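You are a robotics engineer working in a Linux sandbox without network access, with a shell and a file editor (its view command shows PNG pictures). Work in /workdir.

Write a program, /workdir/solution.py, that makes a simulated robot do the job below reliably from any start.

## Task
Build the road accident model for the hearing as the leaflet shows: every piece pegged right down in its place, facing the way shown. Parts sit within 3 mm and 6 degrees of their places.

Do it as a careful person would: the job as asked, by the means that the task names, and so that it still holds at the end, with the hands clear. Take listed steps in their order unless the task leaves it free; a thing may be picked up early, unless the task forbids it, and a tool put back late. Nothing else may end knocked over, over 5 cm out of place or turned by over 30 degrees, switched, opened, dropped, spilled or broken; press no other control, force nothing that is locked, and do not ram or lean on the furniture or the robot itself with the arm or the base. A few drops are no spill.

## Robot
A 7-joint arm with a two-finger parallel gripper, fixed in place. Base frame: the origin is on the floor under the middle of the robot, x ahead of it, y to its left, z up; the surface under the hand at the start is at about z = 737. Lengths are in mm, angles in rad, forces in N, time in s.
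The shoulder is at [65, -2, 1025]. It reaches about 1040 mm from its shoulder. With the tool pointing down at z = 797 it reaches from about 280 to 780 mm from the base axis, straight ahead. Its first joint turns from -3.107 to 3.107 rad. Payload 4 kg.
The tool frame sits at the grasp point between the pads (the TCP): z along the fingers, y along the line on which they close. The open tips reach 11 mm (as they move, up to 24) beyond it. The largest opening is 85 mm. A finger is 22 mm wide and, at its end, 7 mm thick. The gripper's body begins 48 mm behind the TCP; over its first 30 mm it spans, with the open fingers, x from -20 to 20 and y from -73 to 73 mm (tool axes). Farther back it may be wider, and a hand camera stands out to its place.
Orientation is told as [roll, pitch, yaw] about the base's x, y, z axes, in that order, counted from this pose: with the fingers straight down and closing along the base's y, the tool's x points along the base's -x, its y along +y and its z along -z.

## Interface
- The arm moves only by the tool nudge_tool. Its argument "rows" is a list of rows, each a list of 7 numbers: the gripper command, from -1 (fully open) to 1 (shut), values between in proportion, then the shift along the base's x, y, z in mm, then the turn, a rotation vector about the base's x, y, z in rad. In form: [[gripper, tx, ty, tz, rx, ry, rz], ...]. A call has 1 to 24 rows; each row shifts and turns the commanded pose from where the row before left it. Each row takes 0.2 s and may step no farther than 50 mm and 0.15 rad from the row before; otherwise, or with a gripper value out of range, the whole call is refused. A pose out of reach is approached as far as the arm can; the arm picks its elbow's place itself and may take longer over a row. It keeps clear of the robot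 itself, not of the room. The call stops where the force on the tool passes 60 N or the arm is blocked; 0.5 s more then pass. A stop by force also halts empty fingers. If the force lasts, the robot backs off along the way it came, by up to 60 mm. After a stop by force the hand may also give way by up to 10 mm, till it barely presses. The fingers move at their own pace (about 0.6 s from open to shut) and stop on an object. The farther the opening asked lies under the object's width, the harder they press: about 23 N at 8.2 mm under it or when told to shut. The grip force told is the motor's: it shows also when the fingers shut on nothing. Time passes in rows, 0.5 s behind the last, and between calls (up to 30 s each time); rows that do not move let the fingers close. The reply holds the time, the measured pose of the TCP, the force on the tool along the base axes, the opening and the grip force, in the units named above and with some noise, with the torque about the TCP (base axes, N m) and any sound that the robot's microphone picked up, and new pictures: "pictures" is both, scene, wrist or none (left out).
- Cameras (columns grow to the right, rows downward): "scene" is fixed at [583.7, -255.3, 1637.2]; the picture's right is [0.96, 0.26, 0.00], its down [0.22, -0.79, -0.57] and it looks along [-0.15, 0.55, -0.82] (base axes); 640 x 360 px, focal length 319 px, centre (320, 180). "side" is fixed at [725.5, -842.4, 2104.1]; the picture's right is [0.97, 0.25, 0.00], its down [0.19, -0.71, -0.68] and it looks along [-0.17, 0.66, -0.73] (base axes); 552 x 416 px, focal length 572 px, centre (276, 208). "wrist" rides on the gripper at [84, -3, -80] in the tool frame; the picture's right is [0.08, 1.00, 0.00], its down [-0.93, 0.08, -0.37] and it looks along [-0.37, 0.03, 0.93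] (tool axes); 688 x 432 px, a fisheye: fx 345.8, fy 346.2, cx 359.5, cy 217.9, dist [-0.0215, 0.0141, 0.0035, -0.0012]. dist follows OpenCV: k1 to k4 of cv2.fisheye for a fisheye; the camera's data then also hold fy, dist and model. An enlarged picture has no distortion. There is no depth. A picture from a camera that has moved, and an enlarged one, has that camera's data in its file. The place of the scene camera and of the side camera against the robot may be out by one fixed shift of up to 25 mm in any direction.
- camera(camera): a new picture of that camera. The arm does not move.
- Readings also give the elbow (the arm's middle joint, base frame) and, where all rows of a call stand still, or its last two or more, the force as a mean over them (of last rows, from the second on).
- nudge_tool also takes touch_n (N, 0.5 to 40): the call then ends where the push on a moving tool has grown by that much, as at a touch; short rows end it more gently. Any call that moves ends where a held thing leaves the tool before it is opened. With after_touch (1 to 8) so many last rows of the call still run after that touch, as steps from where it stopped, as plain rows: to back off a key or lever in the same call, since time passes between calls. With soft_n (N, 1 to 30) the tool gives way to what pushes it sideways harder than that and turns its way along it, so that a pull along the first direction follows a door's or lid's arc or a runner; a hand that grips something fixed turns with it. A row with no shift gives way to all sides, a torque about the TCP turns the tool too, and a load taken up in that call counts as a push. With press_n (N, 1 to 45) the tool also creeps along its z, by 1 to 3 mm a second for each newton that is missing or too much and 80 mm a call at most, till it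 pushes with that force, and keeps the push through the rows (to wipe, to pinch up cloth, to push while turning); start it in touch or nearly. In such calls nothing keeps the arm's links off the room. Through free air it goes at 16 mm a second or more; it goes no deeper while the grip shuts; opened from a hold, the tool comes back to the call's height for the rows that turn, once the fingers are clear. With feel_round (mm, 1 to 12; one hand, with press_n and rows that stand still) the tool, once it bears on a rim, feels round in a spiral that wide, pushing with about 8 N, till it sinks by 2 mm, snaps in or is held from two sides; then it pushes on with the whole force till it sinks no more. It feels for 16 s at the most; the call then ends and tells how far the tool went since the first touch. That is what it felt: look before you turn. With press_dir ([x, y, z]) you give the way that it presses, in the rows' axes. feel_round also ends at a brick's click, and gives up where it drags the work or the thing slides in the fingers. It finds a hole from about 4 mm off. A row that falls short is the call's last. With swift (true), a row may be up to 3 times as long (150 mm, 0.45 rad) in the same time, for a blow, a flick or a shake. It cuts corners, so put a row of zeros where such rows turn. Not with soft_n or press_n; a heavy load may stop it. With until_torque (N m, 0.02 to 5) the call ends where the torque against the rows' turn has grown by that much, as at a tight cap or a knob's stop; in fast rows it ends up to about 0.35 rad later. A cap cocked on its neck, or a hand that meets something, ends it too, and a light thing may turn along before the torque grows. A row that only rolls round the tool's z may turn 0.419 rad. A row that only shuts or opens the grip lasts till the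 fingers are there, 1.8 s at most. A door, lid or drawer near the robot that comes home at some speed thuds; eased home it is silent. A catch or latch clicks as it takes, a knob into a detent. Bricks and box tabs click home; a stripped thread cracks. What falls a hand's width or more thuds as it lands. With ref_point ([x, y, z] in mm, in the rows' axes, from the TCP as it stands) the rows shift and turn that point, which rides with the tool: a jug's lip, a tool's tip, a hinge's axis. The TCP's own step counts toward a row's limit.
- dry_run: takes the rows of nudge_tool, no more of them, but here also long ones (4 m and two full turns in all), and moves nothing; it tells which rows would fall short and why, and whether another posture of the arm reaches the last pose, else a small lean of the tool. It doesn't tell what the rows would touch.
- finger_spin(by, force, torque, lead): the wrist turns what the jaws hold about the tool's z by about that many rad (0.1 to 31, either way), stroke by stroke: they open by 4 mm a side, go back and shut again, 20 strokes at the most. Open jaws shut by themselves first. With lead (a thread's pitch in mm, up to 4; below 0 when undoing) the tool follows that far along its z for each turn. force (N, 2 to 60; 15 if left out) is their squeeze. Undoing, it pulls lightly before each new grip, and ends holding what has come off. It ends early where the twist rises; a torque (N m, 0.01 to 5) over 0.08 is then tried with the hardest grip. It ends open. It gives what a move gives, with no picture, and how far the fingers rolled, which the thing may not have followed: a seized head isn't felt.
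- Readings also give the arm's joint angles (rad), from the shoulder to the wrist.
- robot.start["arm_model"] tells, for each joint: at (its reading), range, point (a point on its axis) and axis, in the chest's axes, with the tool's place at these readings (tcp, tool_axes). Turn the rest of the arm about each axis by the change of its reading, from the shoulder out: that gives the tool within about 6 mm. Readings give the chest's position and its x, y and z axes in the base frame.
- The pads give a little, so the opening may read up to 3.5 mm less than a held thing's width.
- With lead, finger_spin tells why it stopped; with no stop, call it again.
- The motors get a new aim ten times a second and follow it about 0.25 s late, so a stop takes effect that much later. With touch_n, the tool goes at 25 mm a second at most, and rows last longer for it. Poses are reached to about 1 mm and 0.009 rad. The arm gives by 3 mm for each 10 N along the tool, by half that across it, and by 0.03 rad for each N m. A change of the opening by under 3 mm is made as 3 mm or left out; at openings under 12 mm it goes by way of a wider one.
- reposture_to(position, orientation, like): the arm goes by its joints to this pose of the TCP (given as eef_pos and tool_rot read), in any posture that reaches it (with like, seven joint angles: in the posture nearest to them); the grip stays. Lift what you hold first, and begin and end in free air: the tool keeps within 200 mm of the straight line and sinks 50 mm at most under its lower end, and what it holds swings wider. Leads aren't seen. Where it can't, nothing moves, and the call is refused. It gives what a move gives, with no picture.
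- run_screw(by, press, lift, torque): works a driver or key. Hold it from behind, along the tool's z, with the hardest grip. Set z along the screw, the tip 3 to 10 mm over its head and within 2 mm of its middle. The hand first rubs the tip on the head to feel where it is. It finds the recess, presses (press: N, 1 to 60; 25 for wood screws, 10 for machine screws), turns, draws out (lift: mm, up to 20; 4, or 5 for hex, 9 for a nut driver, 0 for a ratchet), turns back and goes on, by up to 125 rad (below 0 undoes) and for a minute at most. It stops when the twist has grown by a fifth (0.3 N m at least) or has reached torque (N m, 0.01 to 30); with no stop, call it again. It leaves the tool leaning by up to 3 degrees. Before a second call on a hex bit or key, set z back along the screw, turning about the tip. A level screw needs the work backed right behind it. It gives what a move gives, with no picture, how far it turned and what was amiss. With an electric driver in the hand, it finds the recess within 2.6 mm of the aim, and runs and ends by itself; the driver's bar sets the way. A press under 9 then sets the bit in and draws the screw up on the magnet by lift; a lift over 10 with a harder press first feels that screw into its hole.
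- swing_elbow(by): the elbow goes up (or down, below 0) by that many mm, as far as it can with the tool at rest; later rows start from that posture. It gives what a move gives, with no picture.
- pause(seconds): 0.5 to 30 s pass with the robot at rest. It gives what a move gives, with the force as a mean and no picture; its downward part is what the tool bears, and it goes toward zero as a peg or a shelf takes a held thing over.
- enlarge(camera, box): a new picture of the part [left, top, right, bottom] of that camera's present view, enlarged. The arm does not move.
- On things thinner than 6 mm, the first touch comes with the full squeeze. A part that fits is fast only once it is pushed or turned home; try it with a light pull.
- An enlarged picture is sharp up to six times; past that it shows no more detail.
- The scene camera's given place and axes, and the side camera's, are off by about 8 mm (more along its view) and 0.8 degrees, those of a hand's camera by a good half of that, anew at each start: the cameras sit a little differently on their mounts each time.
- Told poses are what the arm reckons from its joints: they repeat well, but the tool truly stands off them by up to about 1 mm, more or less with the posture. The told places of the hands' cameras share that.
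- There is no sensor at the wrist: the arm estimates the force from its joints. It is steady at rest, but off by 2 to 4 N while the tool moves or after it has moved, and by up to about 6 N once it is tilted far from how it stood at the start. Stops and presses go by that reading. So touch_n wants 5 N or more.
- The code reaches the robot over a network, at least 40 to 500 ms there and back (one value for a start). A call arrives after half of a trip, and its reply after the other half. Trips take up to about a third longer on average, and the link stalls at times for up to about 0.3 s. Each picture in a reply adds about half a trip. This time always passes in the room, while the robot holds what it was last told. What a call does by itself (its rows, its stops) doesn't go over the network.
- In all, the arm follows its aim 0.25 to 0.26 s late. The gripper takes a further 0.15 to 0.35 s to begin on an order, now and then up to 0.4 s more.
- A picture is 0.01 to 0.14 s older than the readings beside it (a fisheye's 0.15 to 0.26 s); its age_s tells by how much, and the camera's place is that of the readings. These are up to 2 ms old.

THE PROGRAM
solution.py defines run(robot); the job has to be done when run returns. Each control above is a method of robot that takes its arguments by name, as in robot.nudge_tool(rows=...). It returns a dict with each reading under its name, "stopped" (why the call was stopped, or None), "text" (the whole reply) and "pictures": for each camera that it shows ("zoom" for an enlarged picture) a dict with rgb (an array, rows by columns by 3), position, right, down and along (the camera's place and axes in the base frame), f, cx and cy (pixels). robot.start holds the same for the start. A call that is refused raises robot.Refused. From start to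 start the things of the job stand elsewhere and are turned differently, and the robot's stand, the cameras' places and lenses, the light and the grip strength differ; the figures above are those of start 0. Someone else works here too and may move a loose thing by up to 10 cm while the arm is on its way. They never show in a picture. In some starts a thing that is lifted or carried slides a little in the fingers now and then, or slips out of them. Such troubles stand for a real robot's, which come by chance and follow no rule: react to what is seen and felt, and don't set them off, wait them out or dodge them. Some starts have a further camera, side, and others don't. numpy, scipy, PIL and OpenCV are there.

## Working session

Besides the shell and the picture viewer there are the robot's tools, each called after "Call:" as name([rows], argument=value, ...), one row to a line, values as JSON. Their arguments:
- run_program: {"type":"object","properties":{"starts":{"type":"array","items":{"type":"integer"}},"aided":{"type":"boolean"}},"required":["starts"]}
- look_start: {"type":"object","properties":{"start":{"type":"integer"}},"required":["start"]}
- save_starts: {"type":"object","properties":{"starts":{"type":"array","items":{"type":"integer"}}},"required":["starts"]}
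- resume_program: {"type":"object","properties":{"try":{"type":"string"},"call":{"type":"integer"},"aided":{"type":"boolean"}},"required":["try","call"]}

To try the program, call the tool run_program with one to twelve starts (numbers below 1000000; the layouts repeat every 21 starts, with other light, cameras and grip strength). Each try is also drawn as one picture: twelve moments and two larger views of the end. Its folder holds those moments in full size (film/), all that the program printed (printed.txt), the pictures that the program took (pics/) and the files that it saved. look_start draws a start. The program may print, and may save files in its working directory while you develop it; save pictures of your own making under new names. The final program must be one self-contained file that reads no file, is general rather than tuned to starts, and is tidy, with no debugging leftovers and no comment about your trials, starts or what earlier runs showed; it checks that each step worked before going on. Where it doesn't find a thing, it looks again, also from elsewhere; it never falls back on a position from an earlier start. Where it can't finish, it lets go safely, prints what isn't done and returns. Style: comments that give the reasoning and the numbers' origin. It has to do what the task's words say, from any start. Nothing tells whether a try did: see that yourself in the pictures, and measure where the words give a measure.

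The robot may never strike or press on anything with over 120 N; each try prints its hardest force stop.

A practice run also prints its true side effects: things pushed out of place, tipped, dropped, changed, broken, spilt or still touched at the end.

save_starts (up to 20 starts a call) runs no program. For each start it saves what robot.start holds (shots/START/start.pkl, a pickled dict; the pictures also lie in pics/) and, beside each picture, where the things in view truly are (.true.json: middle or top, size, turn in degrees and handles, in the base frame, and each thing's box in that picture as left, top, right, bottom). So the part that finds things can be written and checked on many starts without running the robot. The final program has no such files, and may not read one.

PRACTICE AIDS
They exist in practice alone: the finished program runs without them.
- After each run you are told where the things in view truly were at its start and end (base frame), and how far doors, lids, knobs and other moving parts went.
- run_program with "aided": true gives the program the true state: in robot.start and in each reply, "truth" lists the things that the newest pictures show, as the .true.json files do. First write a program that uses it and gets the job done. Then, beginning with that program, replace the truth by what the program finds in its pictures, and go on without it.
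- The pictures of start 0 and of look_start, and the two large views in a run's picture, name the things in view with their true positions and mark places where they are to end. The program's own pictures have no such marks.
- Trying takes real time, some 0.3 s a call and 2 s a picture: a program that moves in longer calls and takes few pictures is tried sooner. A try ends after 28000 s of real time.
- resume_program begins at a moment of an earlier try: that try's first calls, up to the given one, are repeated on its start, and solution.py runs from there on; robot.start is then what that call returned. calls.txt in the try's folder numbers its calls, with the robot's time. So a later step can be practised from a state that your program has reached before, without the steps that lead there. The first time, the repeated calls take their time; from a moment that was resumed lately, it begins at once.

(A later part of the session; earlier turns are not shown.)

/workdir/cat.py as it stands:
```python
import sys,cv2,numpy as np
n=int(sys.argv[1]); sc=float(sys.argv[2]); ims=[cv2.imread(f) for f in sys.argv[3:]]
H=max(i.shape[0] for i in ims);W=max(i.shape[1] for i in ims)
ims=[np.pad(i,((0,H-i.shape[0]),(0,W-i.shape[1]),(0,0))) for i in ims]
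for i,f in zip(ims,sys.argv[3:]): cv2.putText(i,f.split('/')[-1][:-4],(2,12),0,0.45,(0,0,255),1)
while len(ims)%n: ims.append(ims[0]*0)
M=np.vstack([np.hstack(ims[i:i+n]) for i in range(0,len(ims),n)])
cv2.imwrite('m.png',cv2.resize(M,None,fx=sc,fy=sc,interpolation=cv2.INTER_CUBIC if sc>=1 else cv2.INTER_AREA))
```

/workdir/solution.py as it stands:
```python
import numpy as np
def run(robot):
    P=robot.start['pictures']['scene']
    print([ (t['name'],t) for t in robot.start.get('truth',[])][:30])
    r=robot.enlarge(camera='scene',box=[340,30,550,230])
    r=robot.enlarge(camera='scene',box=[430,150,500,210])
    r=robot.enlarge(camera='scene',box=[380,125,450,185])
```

View /workdir/m.png

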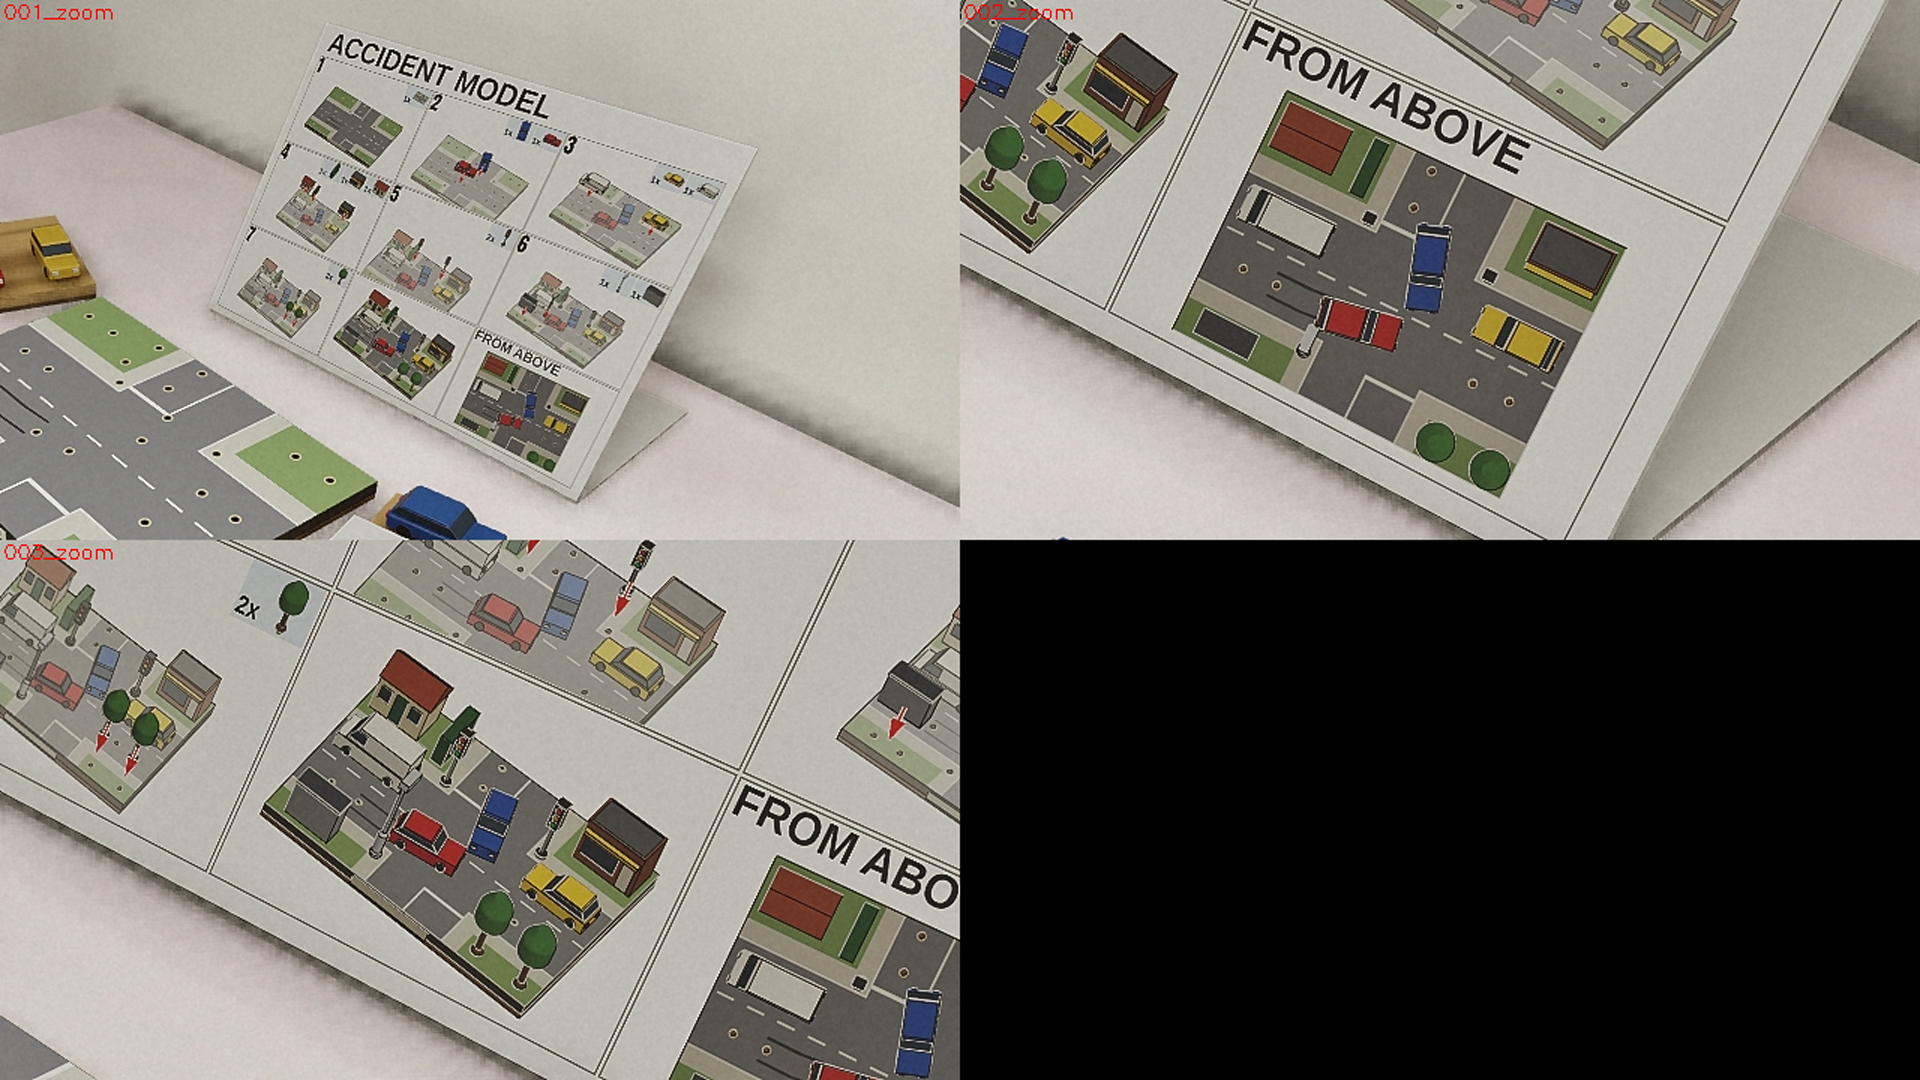

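```bash
cd /workdir; mkdir -p src; cat > src/dev0.py <<'E'
import numpy as np, cv2, pickle, time
from scipy.spatial.transform import Rotation as Rot
DOWN=np.diag([-1.,1,-1])
def rz(a): return Rot.from_rotvec([0,0,a]).as_matrix()
def ry(a): return Rot.from_rotvec([0,a,0]).as_matrix()
def rx(a): return Rot.from_rotvec([a,0,0]).as_matrix()
def pose(r): return np.array(r['eef_pos'],float), Rot.from_euler('xyz',r['tool_rot']).as_matrix()@DOWN
def camR(P): return np.array([P['right'],P['down'],P['along']],float).T
def proj(P,X):
    c=(np.atleast_2d(X)-P['position'])@camR(P)
    if P.get('model')=='fisheye':
        r=np.hypot(c[:,0],c[:,1])+1e-9; th=np.arctan2(r,c[:,2]); k=P['dist']
        td=th*(1+k[0]*th**2+k[1]*th**4+k[2]*th**6+k[3]*th**8)
        return np.c_[P['cx']+P['f']*td*c[:,0]/r,P['cy']+P['fy']*td*c[:,1]/r]
    return np.c_[P['cx']+P['f']*c[:,0]/c[:,2],P['cy']+P['f']*c[:,1]/c[:,2]]
class A:
    def __init__(s,robot): s.robot=robot; s.r=robot.start; s.g=-1; s.log=[]; s.W=robot.start['pictures'].get('wrist')
    def rows(s,rows,**k):
        for i in range(0,len(rows),24):
            s.r=s.robot.nudge_tool(rows=[[float(v) for v in r] for r in rows[i:i+24]],**k)
            if s.r['stopped']: print('STOP',s.r['stopped']); break
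        return s.r
    def go(s,p,R,step=40,**k):
        p0,R0=pose(s.r); d=np.array(p)-p0
        ya=lambda M: np.arctan2(-M[0,1],M[1,1])
        dy=(ya(R)-ya(R0)+np.pi)%(2*np.pi)-np.pi
        az=lambda q: np.arctan2(q[1],q[0]-60)
        j=s.r['joint angles'][6]+dy-(az(p)-az(p0))
        if j>np.pi: dy-=2*np.pi
        if j<-np.pi: dy+=2*np.pi
        w=Rot.from_matrix((rz(dy)@R0).T@R).as_rotvec()
        n=int(max(np.linalg.norm(d)/step,(abs(dy)+np.linalg.norm(w))/0.14))+1
        Rs=[rz(dy*t)@R0@Rot.from_rotvec(w*t).as_matrix() for t in np.linspace(0,1,n+1)]
        s.rows([[s.g,*(d/n),*Rot.from_matrix(Rs[i+1]@Rs[i].T).as_rotvec()] for i in range(n)],**k)
        p1,R1=pose(s.r)
        print('go',np.round(p,1),'err',(p1-p).round(1),Rot.from_matrix(R1@R.T).as_rotvec().round(3),s.r['joint angles'],s.r['contact_force'],s.r['time_s'])
    def pic(s,tag=''):
        s.r=s.robot.pause(seconds=0.5)
        r=s.robot.camera(camera='wrist'); s.W=r['pictures']['wrist']; s.log.append((tag,{k:v for k,v in s.r.items()},r)); return s.W
    def zoom(s,box,tag='',cam='wrist'):
        r=s.robot.enlarge(camera=cam,box=[int(round(b)) for b in box]); s.log.append((tag,dict(s.r),r)); return r['pictures']['zoom']
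    def zat(s,X,k,tag=''):
        u,v=proj(s.W,X)[0]; h,w=s.W['rgb'].shape[:2]
        a,b=w/k/2,h/k/2; u=np.clip(u,a,w-a); v=np.clip(v,b,h-b)
        return s.zoom([u-a,v-b,u+a,v+b],tag)
    def save(s): pickle.dump(s.log,open('log.pkl','wb'))
def view(X,dist,yaw,tilt):
    "tool pose whose camera looks at X from dist, heading yaw, tool pitched by tilt"
    R=rz(yaw)@ry(-tilt)@DOWN
    c=np.array(X)-dist*(R@np.array([-0.37,0.03,0.93]))
    return c-R@np.array([84,-3,-80.]),R
E
cat src/dev0.py - > solution.py <<'E'
def run(robot):
    a=A(robot); T={t['name']:t for t in robot.start['truth']}
    B=np.array(T['junction board']['centre'])+[0,0,9]
    L=np.array([781,483,871.]); y=np.radians(36)
    a.go(*view(L+[0,0,-40],430,y-0.2,0.5)); a.pic('leaf'); print(a.log[-1][2]['text']); print(a.r['text'])
    u=np.array([np.cos(y-np.pi/2),np.sin(y-np.pi/2),0]); v=np.array([np.cos(y)*0.47,np.sin(y)*0.47,0.88])
    a.zat(L,1.5,'leaf'); print(a.log[-1][2]['text'])
    for j in (1,0,-1):
        for i in (-1,0,1): a.zat(L+u*135*i+v*(90*j-15)-25*np.array([np.cos(y),np.sin(y),0]),4,'leaf')
    for dy in (-0.3,-1.7,-3.2,-4.7):
        a.go(*view(B,330,y+dy,-0.2 if dy!=-3.2 else -0.3)); a.pic('board'); a.zat(B,1.3,'board')
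        yb=np.radians(T['junction board']['yaw'])
        for i in (-1,0,1):
            for j in (-1,1): a.zat(B+rz(yb)@[125*i,68*j,0],2.4,'board')
    a.save()
E
python3 -c "
import pickle
for s in range(21):
    d=pickle.load(open(f'shots/{s}/start.pkl','rb'));W=d['pictures']['wrist'];print(d['joint angles'],W['f'],W['cx'],W['cy'],(W['position']-d['eef_pos']).round(),W['along'],W['rgb'].shape, d['pictures']['scene']['position'])"
```

```text
[1.286, 0.37, -0.014, 1.614, 0.007, 1.157, 1.84] 345.8 359.5 217.9 [-84.  -2.  80.] [ 0.3678  0.0281 -0.9295] (432, 688, 3) [ 583.7 -255.3 1637.2]
[-0.791, 0.661, -1.592, 1.464, 0.665, 1.667, 2.41] 361.7 343.0 218.1 [-80.   0.  82.] [ 0.3792  0.0655 -0.923 ] (432, 688, 3) [-316.2  505.4 1882.6]
[1.319, 0.351, -0.068, 1.52, 0.023, 1.272, 1.752] 346.2 340.6 220.8 [-84.  -6.  78.] [ 0.3855 -0.0088 -0.9227] (432, 688, 3) [ 998.  -500.6 1677.9]
[0.668, 0.454, -0.068, 1.216, 0.03, 1.471, 2.409] 349.3 330.0 211.2 [-78.   1.  78.] [ 0.4201  0.066  -0.9051] (432, 688, 3) [ 324.2 -569.3 1778.9]
[0.731, 0.265, -0.059, 1.543, 0.016, 1.335, 2.351] 345.0 359.1 209.6 [-76.   1.  82.] [ 0.4987  0.0064 -0.8668] (432, 688, 3) [-230.3  668.9 1382.8]
[1.555, 0.407, -0.04, 1.555, 0.017, 1.182, 1.545] 359.2 335.9 217.9 [-78.   7.  77.] [ 0.4673 -0.0295 -0.8836] (432, 688, 3) [ 540.9 -469.5 1400. ]
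[0.908, 0.281, -0.033, 1.532, 0.009, 1.33, 2.203] 364.0 336.6 212.0 [-77.   4.  78.] [ 0.3696 -0.0392 -0.9284] (432, 688, 3) [ 569.  -494.3 1363.9]
[0.284, 0.429, 0.595, 1.435, -0.241, 1.353, -2.822] 389.7 341.9 218.8 [-83.   6.  78.] [ 0.4929  0.0431 -0.8691] (432, 688, 3) [-249.6  512.  1904.9]
[1.332, 0.321, 0.021, 1.456, -0.005, 1.365, 1.833] 345.4 327.3 212.5 [-78.  -0.  81.] [ 0.4552 -0.0387 -0.8896] (432, 688, 3) [ 731.5 -345.7 1419.4]
[-0.206, 0.332, -0.805, 1.794, 0.264, 1.126, 2.457] 372.8 364.6 219.5 [-81.   6.  77.] [ 0.3948  0.0289 -0.9184] (432, 688, 3) [ 727.2 -130.3 1646.4]
[-0.08, 0.332, -0.674, 1.634, 0.215, 1.253, 2.508] 362.7 341.5 224.3 [-79.  -5.  83.] [ 0.4556  0.0059 -0.8901] (432, 688, 3) [  -1.6  787.2 1448.9]
[0.501, 0.471, -0.218, 1.309, 0.099, 1.37, 2.426] 351.3 333.7 220.7 [-82.   3.  82.] [ 0.3861  0.0249 -0.9221] (432, 688, 3) [ -62.6  427.6 1653.2]
[-0.52, 0.48, -1.119, 1.59, 0.44, 1.349, 2.489] 357.2 344.3 225.1 [-79.  -5.  79.] [ 0.4981  0.0452 -0.8659] (432, 688, 3) [-256.   390.2 1363.4]
[-0.581, 0.433, -1.124, 1.573, 0.396, 1.389, 2.564] 381.0 351.6 209.2 [-77.  -2.  82.] [ 0.4512  0.0422 -0.8914] (432, 688, 3) [-210.5  460.7 1445.8]
[1.08, 0.318, -0.019, 1.576, 0.007, 1.248, 2.04] 387.1 336.6 219.8 [-81.   4.  80.] [ 0.3928 -0.0427 -0.9187] (432, 688, 3) [ 609.8 -286.2 1537.5]
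[1.1, 0.293, -0.019, 1.461, 0.005, 1.388, 2.023] 365.9 347.5 207.4 [-79.  -4.  77.] [ 0.4369  0.0325 -0.8989] (432, 688, 3) [ 738.  -251.  1461.7]
[-0.38, 0.611, -0.955, 1.354, 0.494, 1.422, 2.585] 338.3 340.6 217.3 [-83.   4.  81.] [ 0.4462  0.0244 -0.8947] (432, 688, 3) [-127.6  603.1 1419.9]
[1.55, 0.143, -0.002, 1.585, 0.0, 1.414, 1.59] 375.9 335.5 228.1 [-82.   4.  76.] [ 0.3561 -0.0494 -0.9331] (432, 688, 3) [ 652.2 -441.8 1365.7]
[1.079, 0.291, -0.044, 1.449, 0.012, 1.403, 2.019] 352.0 352.6 221.5 [-80.   2.  78.] [ 0.4529 -0.0371 -0.8908] (432, 688, 3) [ 670.7 -616.9 1522.8]
[-0.356, 0.405, -1.093, 1.487, 0.36, 1.466, 2.402] 360.2 336.7 214.1 [-78.  -5.  79.] [ 0.4608  0.015  -0.8873] (432, 688, 3) [ -99.5  619.5 1485.7]
[1.115, 0.33, 0.005, 1.606, -0.002, 1.204, 2.032] 390.0 330.3 222.6 [-78.  -4.  77.] [ 0.4083 -0.0579 -0.911 ] (432, 688, 3) [ 653.6 -387.  1449.8]
```

Call:
run_program(starts=[3], aided=true)

```text
start 3: the program ran to its end; ended at 47 s after 53 calls; force stops 0; side effects: none; picture: runs/004_start3/film.png
truly, at the start (base frame, mm): junction board middle [503.0, 358.0, 747.0], turned -40.0 degrees; blue model car middle [721.0, 167.0, 766.0], turned -48.0 degrees; model van middle [662.0, 113.0, 773.0], turned -48.0 degrees; model hedge middle [603.0, 59.0, 769.0], turned -48.0 degrees; model shop middle [546.0, 8.0, 777.0], turned 132.0 degrees; model traffic light middle [739.0, 59.0, 789.0], turned -62.0 degrees; model street lamp middle [686.0, 11.0, 804.0], turned 132.0 degrees; model tree middle [620.0, -49.0, 792.0], turned 117.0 degrees; yellow model car middle [359.0, 670.0, 766.0], turned -46.0 degrees; red model car middle [302.0, 615.0, 766.0], turned -46.0 degrees; model bus shelter middle [244.0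, 559.0, 775.0], turned -46.0 degrees; model house middle [187.0, 503.0, 784.0], turned -45.0 degrees; model traffic light middle [252.0, 695.0, 789.0], turned -157.0 degrees; model tree middle [195.0, 639.0, 792.0], turned -137.0 degrees; leaflet middle [781.0, 483.0, 871.0], turned -54.0 degrees
truly, at the end (base frame, mm): junction board middle [503.0, 358.0, 747.0], turned -40.0 degrees; blue model car middle [721.0, 167.0, 766.0], turned -48.0 degrees; model van middle [662.0, 113.0, 773.0], turned -48.0 degrees; model hedge middle [603.0, 59.0, 769.0], turned -48.0 degrees; model shop middle [546.0, 8.0, 777.0], turned 132.0 degrees; model traffic light middle [739.0, 59.0, 789.0], turned -62.0 degrees; model street lamp middle [686.0, 11.0, 804.0], turned 132.0 degrees; model tree middle [620.0, -49.0, 792.0], turned 117.0 degrees; yellow model car middle [359.0, 670.0, 766.0], turned -46.0 degrees; red model car middle [302.0, 615.0, 766.0], turned -46.0 degrees; model bus shelter middle [244.0, 559.0, 775.0], turned -46.0 degrees; model house middle [187.0, 503.0, 784.0], turned -45.0 degrees; model traffic light middle [252.0, 695.0, 789.0], turned -157.0 degrees; model tree middle [195.0, 639.0, 792.0], turned -137.0 degrees; leaflet middle [781.0, 483.0, 871.0], turned -54.0 degrees; peg board middle [653.0, 64.0, 747.0], turned 132.0 degrees
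go [ 585.6  382.9 1075.7] err [-0.2 -0.2  0.9] [ 0.002 -0.    -0.003] [0.606, 0.489, -0.138, 1.243, 0.246, 0.942, 2.758] [-0.4, -0.6, -0.7] 2.1
taken
time_s: 3.5
eef_pos: [585.5, 382.3, 1076.3]
tool_rot: [0.002, -0.501, 0.423]
contact_force: [0.1, -0.7, -0.7]
mean force: [0.06, -0.72, -0.66]
moment: [0.11, -0.22, -0.02]
opening: 85.0
finger_force: 0.1
joint angles: [0.606, 0.487, -0.136, 1.246, 0.246, 0.939, 2.756]
elbow: [225.1, 106.8, 1396.9]
chest position: [0.0, -0.1, 1024.7]
chest axes: [[1.0, 0.0, 0.0], [0.0, 1.0, 0.0], [0.0, 0.0, 1.0]]
1.16 times; it has an f, cx and cy of its own
go [512.5 354.  985.9] err [-0.   0.5  0.1] [ 0.002 -0.     0.002] [0.578, 0.867, -0.154, 0.74, 0.047, 1.728, 2.787] [-0.9, -2.7, 0.1] 12.2
go [500.6 347.9 985.9] err [-0.3  0.4 -1.3] [-0.004 -0.002 -0.007] [0.602, 0.632, 0.082, 1.185, -0.251, 1.326, 1.587] [-1.5, -1.2, 0.0] 21.5
go [473.5 347.3 984. ] err [-0.7 -0.6  0.7] [ 0.007  0.002 -0.004] [1.089, 0.422, 0.536, 1.623, -0.265, 0.859, 0.084] [0.1, -0.4, -1.0] 31.0
go [503.9 368.3 985.9] err [ 0.3 -0.3 -0.2] [-0.003  0.     0.001] [1.187, 0.819, 0.918, 1.059, -0.421, 1.478, -1.363] [-1.7, -0.7, -1.4] 40.8
```

```bash
cd /workdir; ls runs/004_start3 runs/004_start3/pics | head -40 | tr '\n' ' '; ls; python3 cat.py 3 0.95 $(ls runs/004_start3/pics/*.png | sed -n 4,15p)
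```

```text
runs/004_start3: calls.txt film film.png log.pkl pics printed.txt solution.py  runs/004_start3/pics: 000_scene.json 000_scene.png 000_side.json 000_side.png 000_wrist.json 000_wrist.png 003_wrist.json 003_wrist.png 004_zoom.json 004_zoom.png 005_zoom.json 005_zoom.png 007_zoom.json 007_zoom.png 008_zoom.json 008_zoom.png 009_zoom.json 009_zoom.png 010_zoom.json 010_zoom.png 011_zoom.json 011_zoom.png 012_zoom.json 012_zoom.png 013_zoom.json 013_zoom.png 014_zoom.json 014_zoom.png 018_wrist.json 018_wrist.png cat.py
m.png
mont.py
pics
runs
shots
solution.py
src
start0
tr.py
```

View /workdir/m.png

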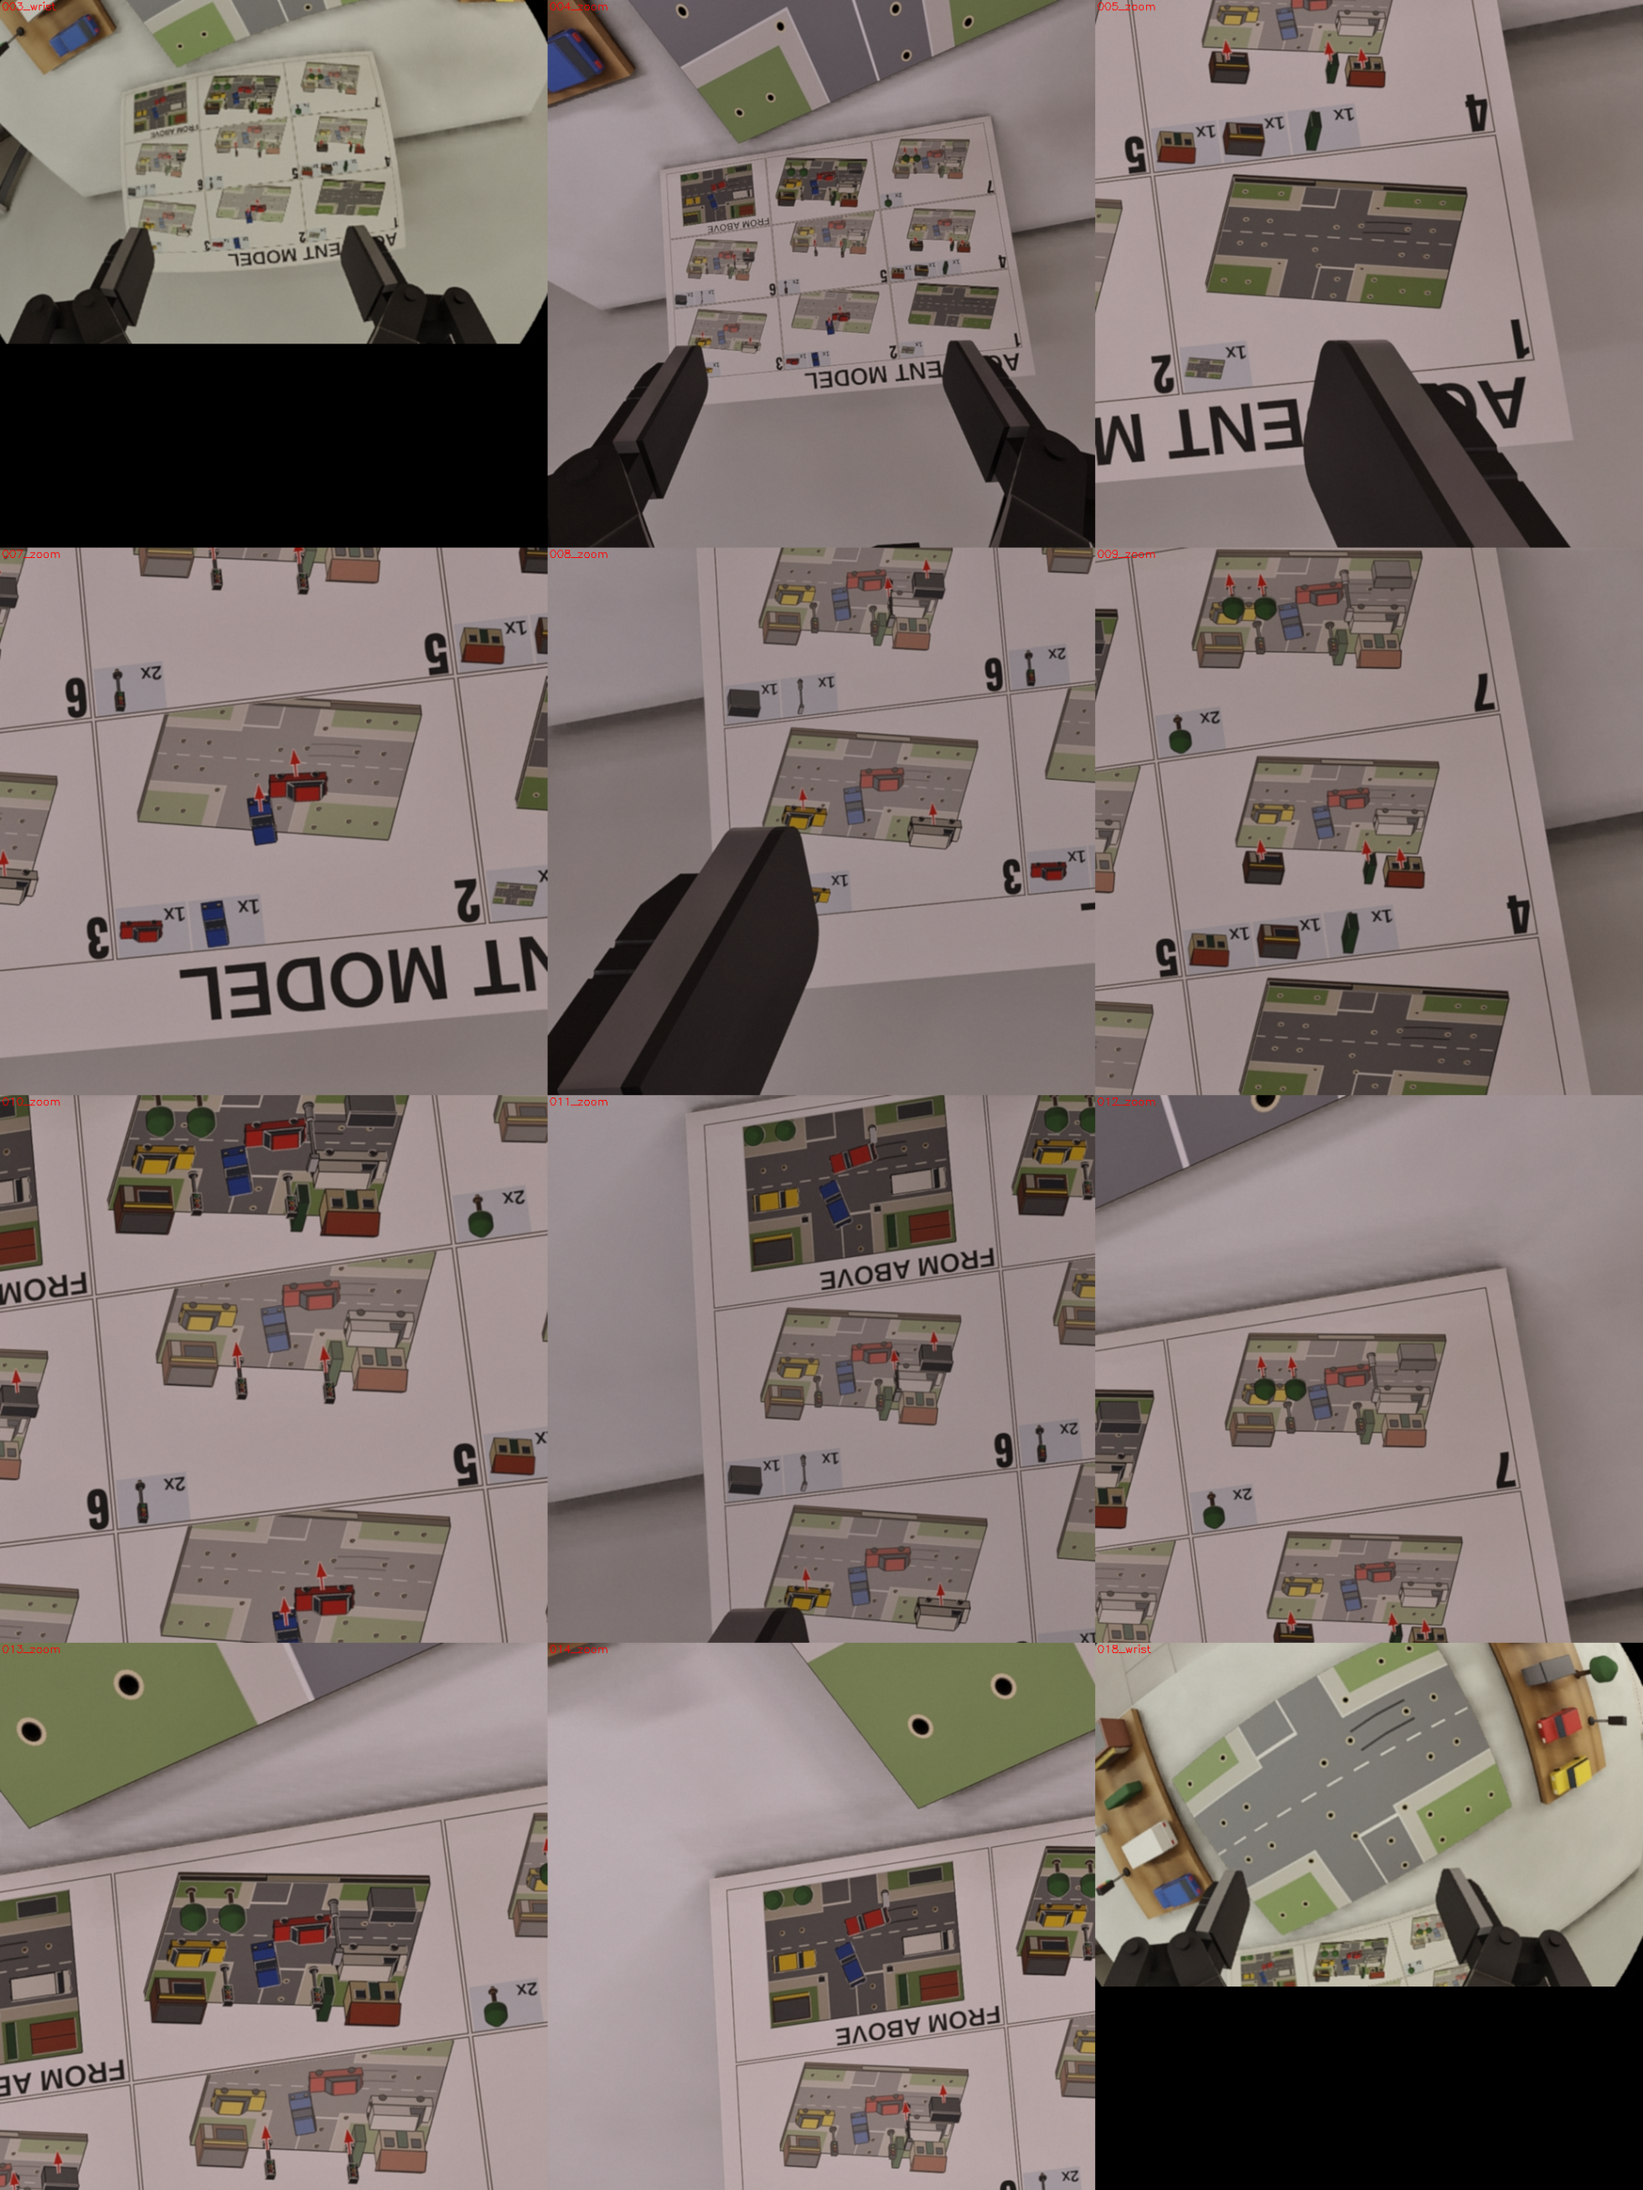

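```bash
cd /workdir; python3 - <<'E'
import cv2,numpy as np,base64
im=cv2.imread('runs/004_start3/pics/004_zoom.png')
H=cv2.getPerspectiveTransform(np.float32([[612,471],[160,511],[143,211],[557,147]]),np.float32([[0,0],[420,0],[420,297],[0,297]]))
t=cv2.warpPerspective(im,H,(420,297)); 
b=base64.b64encode(cv2.imencode('.jpg',cv2.cvtColor(t,cv2.COLOR_BGR2GRAY))[1]).decode()
open('solution.py','w').write(open('src/dev0.py').read()+f'''
import base64
T=cv2.imdecode(np.frombuffer(base64.b64decode("{b}"),np.uint8),0)
def run(robot):
    a=A(robot); P=robot.start['pictures']['side']; a.cam='side'
    c=np.array([760,540,875.]); u,v=proj(P,c)[0]; r=P['f']*260/np.linalg.norm(c-P['position'])
    Z=a.zoom([max(u-r,0),max(v-r,0),min(u+r,552),min(v+r,416)],cam='side')
    f=cv2.AffineFeature_create(cv2.SIFT_create(),3)
    k1,d1=f.detectAndCompute(T,None);k2,d2=cv2.SIFT_create().detectAndCompute(cv2.cvtColor(Z['rgb'],cv2.COLOR_RGB2GRAY),None)
    m=cv2.BFMatcher().match(d2,d1); m=sorted(m,key=lambda x:x.distance)[:150]
    H,i=cv2.findHomography(np.float32([k1[x.trainIdx].pt for x in m]),np.float32([k2[x.queryIdx].pt for x in m]),cv2.RANSAC,3)
    K=lambda P:np.array([[P['f'],0,P['cx']],[0,P['f'],P['cy']],[0,0,1]])
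    G=np.linalg.inv(K(Z))@H; out=[]
    for x in (210,345):
        q=K(P)@G@[x,248,1]; u,v=q[:2]/q[2]
        Z=a.zoom([u-30,v-25,u+30,v+25],cam='side')
        S=np.array([[1/3,0,x-54],[0,1/3,208],[0,0,1]])
        out.append(cv2.warpPerspective(Z['rgb'],K(Z)@G@S,(324,250),flags=cv2.WARP_INVERSE_MAP|cv2.INTER_CUBIC))
    cv2.imwrite('leaf.png',np.hstack(out)[:,:,::-1])
''')
E
```

```text
(no output)
```

Call:
run_program(starts=[0,1,2,4,5,1007], aided=true)

```text
start 0: the program ran to its end; ended at 1 s after 3 calls; force stops 0; side effects: none; picture: runs/005_start0/film.png
truly, at the start (base frame, mm): junction board middle [492.0, 319.0, 746.0], turned -46.0 degrees; blue model car middle [665.0, 15.0, 764.0], turned -47.0 degrees; model van middle [273.0, 528.0, 771.0], turned 150.0 degrees; model hedge middle [314.0, 597.0, 768.0], turned 150.0 degrees; model shop middle [352.0, 663.0, 776.0], turned -30.0 degrees; model traffic light middle [184.0, 557.0, 787.0], turned -166.0 degrees; model street lamp middle [220.0, 618.0, 802.0], turned -28.0 degrees; model tree middle [265.0, 695.0, 791.0], turned -60.0 degrees; yellow model car middle [606.0, -39.0, 764.0], turned 132.0 degrees; red model car middle [233.0, 459.0, 764.0], turned -31.0 degrees; model bus shelter middle [724.0, 68.0, 773.0], turned 132.0 degrees; model house middle [783.0, 122.0, 783.0], turned 132.0 degrees; model traffic light middle [712.0, -67.0, 787.0], turned 17.0 degrees; model tree middle [771.0, -13.0, 791.0], turned -162.0 degrees; peg board middle [268.0, 577.0, 746.0], turned -30.0 degrees
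truly, at the end (base frame, mm): junction board middle [492.0, 319.0, 746.0], turned -46.0 degrees; blue model car middle [665.0, 15.0, 764.0], turned -47.0 degrees; model van middle [273.0, 528.0, 771.0], turned 150.0 degrees; model hedge middle [314.0, 597.0, 768.0], turned 150.0 degrees; model shop middle [352.0, 663.0, 776.0], turned -30.0 degrees; model traffic light middle [184.0, 557.0, 787.0], turned -166.0 degrees; model street lamp middle [220.0, 618.0, 802.0], turned -28.0 degrees; model tree middle [265.0, 695.0, 791.0], turned -60.0 degrees; yellow model car middle [606.0, -39.0, 764.0], turned 132.0 degrees; red model car middle [233.0, 459.0, 764.0], turned -31.0 degrees; model bus shelter middle [724.0, 68.0, 773.0], turned 132.0 degrees; model house middle [783.0, 122.0, 783.0], turned 132.0 degrees; model traffic light middle [712.0, -67.0, 787.0], turned 17.0 degrees; model tree middle [771.0, -13.0, 791.0], turned -162.0 degrees; peg board middle [268.0, 577.0, 746.0], turned -30.0 degrees

start 1: the program ran to its end; ended at 2 s after 3 calls; force stops 0; side effects: none; picture: runs/005_start1/film.png
truly, at the start (base frame, mm): junction board middle [500.0, 357.0, 750.0], turned -33.0 degrees; blue model car middle [630.0, 15.0, 768.0], turned 135.0 degrees; model van middle [266.0, 557.0, 775.0], turned 148.0 degrees; model hedge middle [309.0, 624.0, 772.0], turned 148.0 degrees; model shop middle [349.0, 689.0, 780.0], turned -32.0 degrees; model traffic light middle [178.0, 589.0, 791.0], turned -11.0 degrees; model street lamp middle [215.0, 649.0, 806.0], turned -32.0 degrees; model tree middle [263.0, 724.0, 795.0], turned -83.0 degrees; yellow model car middle [685.0, 72.0, 768.0], turned -44.0 degrees; red model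 car middle [224.0, 489.0, 768.0], turned -31.0 degrees; model bus shelter middle [741.0, 130.0, 777.0], turned 136.0 degrees; model house middle [796.0, 187.0, 787.0], turned 136.0 degrees; model traffic light middle [737.0, -6.0, 791.0], turned -95.0 degrees; model tree middle [793.0, 52.0, 795.0], turned -2.0 degrees; peg board middle [735.0, 80.0, 750.0], turned -44.0 degrees
truly, at the end (base frame, mm): junction board middle [500.0, 357.0, 750.0], turned -33.0 degrees; blue model car middle [630.0, 15.0, 768.0], turned 135.0 degrees; model van middle [266.0, 557.0, 775.0], turned 148.0 degrees; model hedge middle [309.0, 624.0, 772.0], turned 148.0 degrees; model shop middle [349.0, 689.0, 780.0], turned -32.0 degrees; model traffic light middle [178.0, 589.0, 791.0], turned -11.0 degrees; model street lamp middle [215.0, 649.0, 806.0], turned -32.0 degrees; model tree middle [263.0, 724.0, 795.0], turned -83.0 degrees; yellow model car middle [685.0, 72.0, 768.0], turned -44.0 degrees; red model car middle [224.0, 489.0, 768.0], turned -31.0 degrees; model bus shelter middle [741.0, 130.0, 777.0], turned 136.0 degrees; model house middle [796.0, 187.0, 787.0], turned 136.0 degrees; model traffic light middle [737.0, -6.0, 791.0], turned -95.0 degrees; model tree middle [793.0, 52.0, 795.0], turned -2.0 degrees; peg board middle [735.0, 80.0, 750.0], turned -44.0 degrees

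start 2: the program ran to its end; ended at 2 s after 3 calls; force stops 0; side effects: none; picture: runs/005_start2/film.png
truly, at the start (base frame, mm): junction board middle [519.0, 370.0, 753.0], turned -68.0 degrees; blue model car middle [640.0, -9.0, 772.0], turned 144.0 degrees; model van middle [265.0, 570.0, 779.0], turned 152.0 degrees; model hedge middle [301.0, 641.0, 775.0], turned 153.0 degrees; model shop middle [336.0, 709.0, 783.0], turned -27.0 degrees; model traffic light middle [174.0, 594.0, 795.0], turned 76.0 degrees; model street lamp middle [206.0, 657.0, 810.0], turned -27.0 degrees; model tree middle [247.0, 736.0, 798.0], turned 89.0 degrees; yellow model car middle [228.0, 498.0, 772.0], turned 154.0 degrees; red model car middle [686.0, 56.0, 772.0], turned 144.0 degrees; model bus shelter middle [732.0, 122.0, 781.0], turned 145.0 degrees; model house middle [777.0, 188.0, 790.0], turned 145.0 degrees; model traffic light middle [750.0, -13.0, 795.0], turned -148.0 degrees; model tree middle [796.0, 53.0, 798.0], turned -11.0 degrees; peg board middle [256.0, 619.0, 753.0], turned -27.0 degrees
truly, at the end (base frame, mm): junction board middle [519.0, 370.0, 753.0], turned -68.0 degrees; blue model car middle [640.0, -9.0, 772.0], turned 144.0 degrees; model van middle [265.0, 570.0, 779.0], turned 152.0 degrees; model hedge middle [301.0, 641.0, 775.0], turned 153.0 degrees; model shop middle [336.0, 709.0, 783.0], turned -27.0 degrees; model traffic light middle [174.0, 594.0, 795.0], turned 76.0 degrees; model street lamp middle [206.0, 657.0, 810.0], turned -27.0 degrees; model tree middle [247.0, 736.0, 798.0], turned 89.0 degrees; yellow model car middle [228.0, 498.0, 772.0], turned 154.0 degrees; red model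 car middle [686.0, 56.0, 772.0], turned 144.0 degrees; model bus shelter middle [732.0, 122.0, 781.0], turned 145.0 degrees; model house middle [777.0, 188.0, 790.0], turned 145.0 degrees; model traffic light middle [750.0, -13.0, 795.0], turned -148.0 degrees; model tree middle [796.0, 53.0, 798.0], turned -11.0 degrees; peg board middle [256.0, 619.0, 753.0], turned -27.0 degrees

start 4: the program ran to its end; ended at 1 s after 3 calls; force stops 0; side effects: none; picture: runs/005_start4/film.png
truly, at the start (base frame, mm): junction board middle [515.0, 394.0, 742.0], turned -37.0 degrees; blue model car middle [679.0, -8.0, 761.0], turned -14.0 degrees; model van middle [237.0, 563.0, 768.0], turned 138.0 degrees; model hedge middle [291.0, 622.0, 764.0], turned 138.0 degrees; model shop middle [343.0, 679.0, 772.0], turned -42.0 degrees; model traffic light middle [156.0, 610.0, 784.0], turned 61.0 degrees; model street lamp middle [204.0, 663.0, 799.0], turned -42.0 degrees; model tree middle [264.0, 729.0, 787.0], turned 81.0 degrees; yellow model car middle [697.0, 70.0, 761.0], turned -13.0 degrees; red model car middle [184.0, 504.0, 761.0], turned 138.0 degrees; model bus shelter middle [715.0, 148.0, 770.0], turned 167.0 degrees; model house middle [733.0, 226.0, 779.0], turned -14.0 degrees; model traffic light middle [782.0, 30.0, 784.0], turned 68.0 degrees; model tree middle [800.0, 108.0, 787.0], turned -85.0 degrees
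truly, at the end (base frame, mm): junction board middle [515.0, 394.0, 742.0], turned -37.0 degrees; blue model car middle [679.0, -8.0, 761.0], turned -14.0 degrees; model van middle [237.0, 563.0, 768.0], turned 138.0 degrees; model hedge middle [291.0, 622.0, 764.0], turned 138.0 degrees; model shop middle [343.0, 679.0, 772.0], turned -42.0 degrees; model traffic light middle [156.0, 610.0, 784.0], turned 61.0 degrees; model street lamp middle [204.0, 663.0, 799.0], turned -42.0 degrees; model tree middle [264.0, 729.0, 787.0], turned 81.0 degrees; yellow model car middle [697.0, 70.0, 761.0], turned -13.0 degrees; red model car middle [184.0, 504.0, 761.0], turned 138.0 degrees; model bus shelter middle [715.0, 148.0, 770.0], turned 167.0 degrees; model house middle [733.0, 226.0, 779.0], turned -14.0 degrees; model traffic light middle [782.0, 30.0, 784.0], turned 68.0 degrees; model tree middle [800.0, 108.0, 787.0], turned -85.0 degrees

start 5: the program ran to its end; ended at 1 s after 3 calls; force stops 0; side effects: none; picture: runs/005_start5/film.png
truly, at the start (base frame, mm): junction board middle [471.0, 406.0, 750.0], turned -49.0 degrees; blue model car middle [131.0, 523.0, 768.0], turned 132.0 degrees; model van middle [190.0, 577.0, 775.0], turned 132.0 degrees; model hedge middle [249.0, 631.0, 772.0], turned 132.0 degrees; model shop middle [305.0, 683.0, 780.0], turned -48.0 degrees; model traffic light middle [113.0, 631.0, 791.0], turned -110.0 degrees; model street lamp middle [165.0, 679.0, 806.0], turned -48.0 degrees; model tree middle [231.0, 739.0, 795.0], turned -9.0 degrees; yellow model car middle [704.0, 107.0, 768.0], turned 127.0 degrees; red model car middle [640.0, 59.0, 768.0], turned 126.0 degrees; model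 bus shelter middle [767.0, 156.0, 777.0], turned 127.0 degrees; model house middle [831.0, 204.0, 787.0], turned 127.0 degrees; model traffic light middle [743.0, 22.0, 791.0], turned 33.0 degrees; model tree middle [807.0, 70.0, 795.0], turned -170.0 degrees; peg board middle [199.0, 626.0, 750.0], turned -48.0 degrees
truly, at the end (base frame, mm): junction board middle [471.0, 406.0, 750.0], turned -49.0 degrees; blue model car middle [131.0, 523.0, 768.0], turned 132.0 degrees; model van middle [190.0, 577.0, 775.0], turned 132.0 degrees; model hedge middle [249.0, 631.0, 772.0], turned 132.0 degrees; model shop middle [305.0, 683.0, 780.0], turned -48.0 degrees; model traffic light middle [113.0, 631.0, 791.0], turned -110.0 degrees; model street lamp middle [165.0, 679.0, 806.0], turned -48.0 degrees; model tree middle [231.0, 739.0, 795.0], turned -9.0 degrees; yellow model car middle [704.0, 107.0, 768.0], turned 127.0 degrees; red model car middle [640.0, 59.0, 768.0], turned 126.0 degrees; model bus shelter middle [767.0, 156.0, 777.0], turned 127.0 degrees; model house middle [831.0, 204.0, 787.0], turned 127.0 degrees; model traffic light middle [743.0, 22.0, 791.0], turned 33.0 degrees; model tree middle [807.0, 70.0, 795.0], turned -170.0 degrees; peg board middle [199.0, 626.0, 750.0], turned -48.0 degrees

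start 1007: the program ran to its end; ended at 2 s after 3 calls; force stops 0; side effects: none; picture: runs/005_start1007/film.png
truly, at the start (base frame, mm): junction board middle [490.0, 363.0, 758.0], turned -47.0 degrees; blue model car middle [636.0, 78.0, 776.0], turned 132.0 degrees; model van middle [220.0, 498.0, 783.0], turned 136.0 degrees; model hedge middle [275.0, 556.0, 780.0], turned 136.0 degrees; model shop middle [327.0, 612.0, 788.0], turned -44.0 degrees; model traffic light middle [139.0, 547.0, 799.0], turned -26.0 degrees; model street lamp middle [188.0, 599.0, 814.0], turned -44.0 degrees; model tree middle [249.0, 663.0, 803.0], turned 102.0 degrees; yellow model car middle [696.0, 131.0, 776.0], turned 132.0 degrees; red model car middle [164.0, 441.0, 776.0], turned -43.0 degrees; model bus shelter middle [756.0, 184.0, 785.0], turned 132.0 degrees; model house middle [815.0, 238.0, 795.0], turned 132.0 degrees; model traffic light middle [742.0, 49.0, 799.0], turned -52.0 degrees; model tree middle [802.0, 103.0, 803.0], turned 171.0 degrees; peg board middle [225.0, 548.0, 758.0], turned -44.0 degrees
truly, at the end (base frame, mm): junction board middle [490.0, 363.0, 758.0], turned -47.0 degrees; blue model car middle [636.0, 78.0, 776.0], turned 132.0 degrees; model van middle [220.0, 498.0, 783.0], turned 136.0 degrees; model hedge middle [275.0, 556.0, 780.0], turned 136.0 degrees; model shop middle [327.0, 612.0, 788.0], turned -44.0 degrees; model traffic light middle [139.0, 547.0, 799.0], turned -26.0 degrees; model street lamp middle [188.0, 599.0, 814.0], turned -44.0 degrees; model tree middle [249.0, 663.0, 803.0], turned 102.0 degrees; yellow model car middle [696.0, 131.0, 776.0], turned 132.0 degrees;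 red model car middle [164.0, 441.0, 776.0], turned -43.0 degrees; model bus shelter middle [756.0, 184.0, 785.0], turned 132.0 degrees; model house middle [815.0, 238.0, 795.0], turned 132.0 degrees; model traffic light middle [742.0, 49.0, 799.0], turned -52.0 degrees; model tree middle [802.0, 103.0, 803.0], turned 171.0 degrees; peg board middle [225.0, 548.0, 758.0], turned -44.0 degrees
```

```bash
cd /workdir; python3 cat.py 2 1.2 runs/005*/leaf.png; cat > leafall.py <<'E'
import cv2,numpy as np,pickle,glob
im=cv2.imread('runs/004_start3/pics/004_zoom.png')
H=cv2.getPerspectiveTransform(np.float32([[612,471],[160,511],[143,211],[557,147]]),np.float32([[0,0],[420,0],[420,297],[0,297]]))
T=cv2.cvtColor(cv2.warpPerspective(im,H,(420,297)),cv2.COLOR_BGR2GRAY)
T=cv2.GaussianBlur(T,(0,0),1.0)
f=cv2.AffineFeature_create(cv2.SIFT_create(),3);k1,d1=f.detectAndCompute(T,None)
out=[]
for s in list(range(23))+[42]:
    I=pickle.load(open(f'shots/{s}/start.pkl','rb'))['pictures']['side']['rgb'];I=cv2.resize(I,None,fx=2,fy=2,interpolation=cv2.INTER_CUBIC)
    k2,d2=cv2.SIFT_create().detectAndCompute(cv2.cvtColor(I,cv2.COLOR_RGB2GRAY),None)
    m=sorted(cv2.BFMatcher().match(d2,d1),key=lambda x:x.distance)[:80]
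    H,i=cv2.findHomography(np.float32([k1[x.trainIdx].pt for x in m]),np.float32([k2[x.queryIdx].pt for x in m]),cv2.RANSAC,3)
    S=np.array([[1/1.6,0,280],[0,1/1.6,200],[0,0,1]])
    out.append(cv2.warpPerspective(I,H@S,(210,150),flags=cv2.WARP_INVERSE_MAP|cv2.INTER_CUBIC))
cv2.imwrite('m2.png',np.vstack([np.hstack(out[i:i+6]) for i in range(0,24,6)])[:,:,::-1])
E
python3 leafall.py
```

```text
(no output)
```

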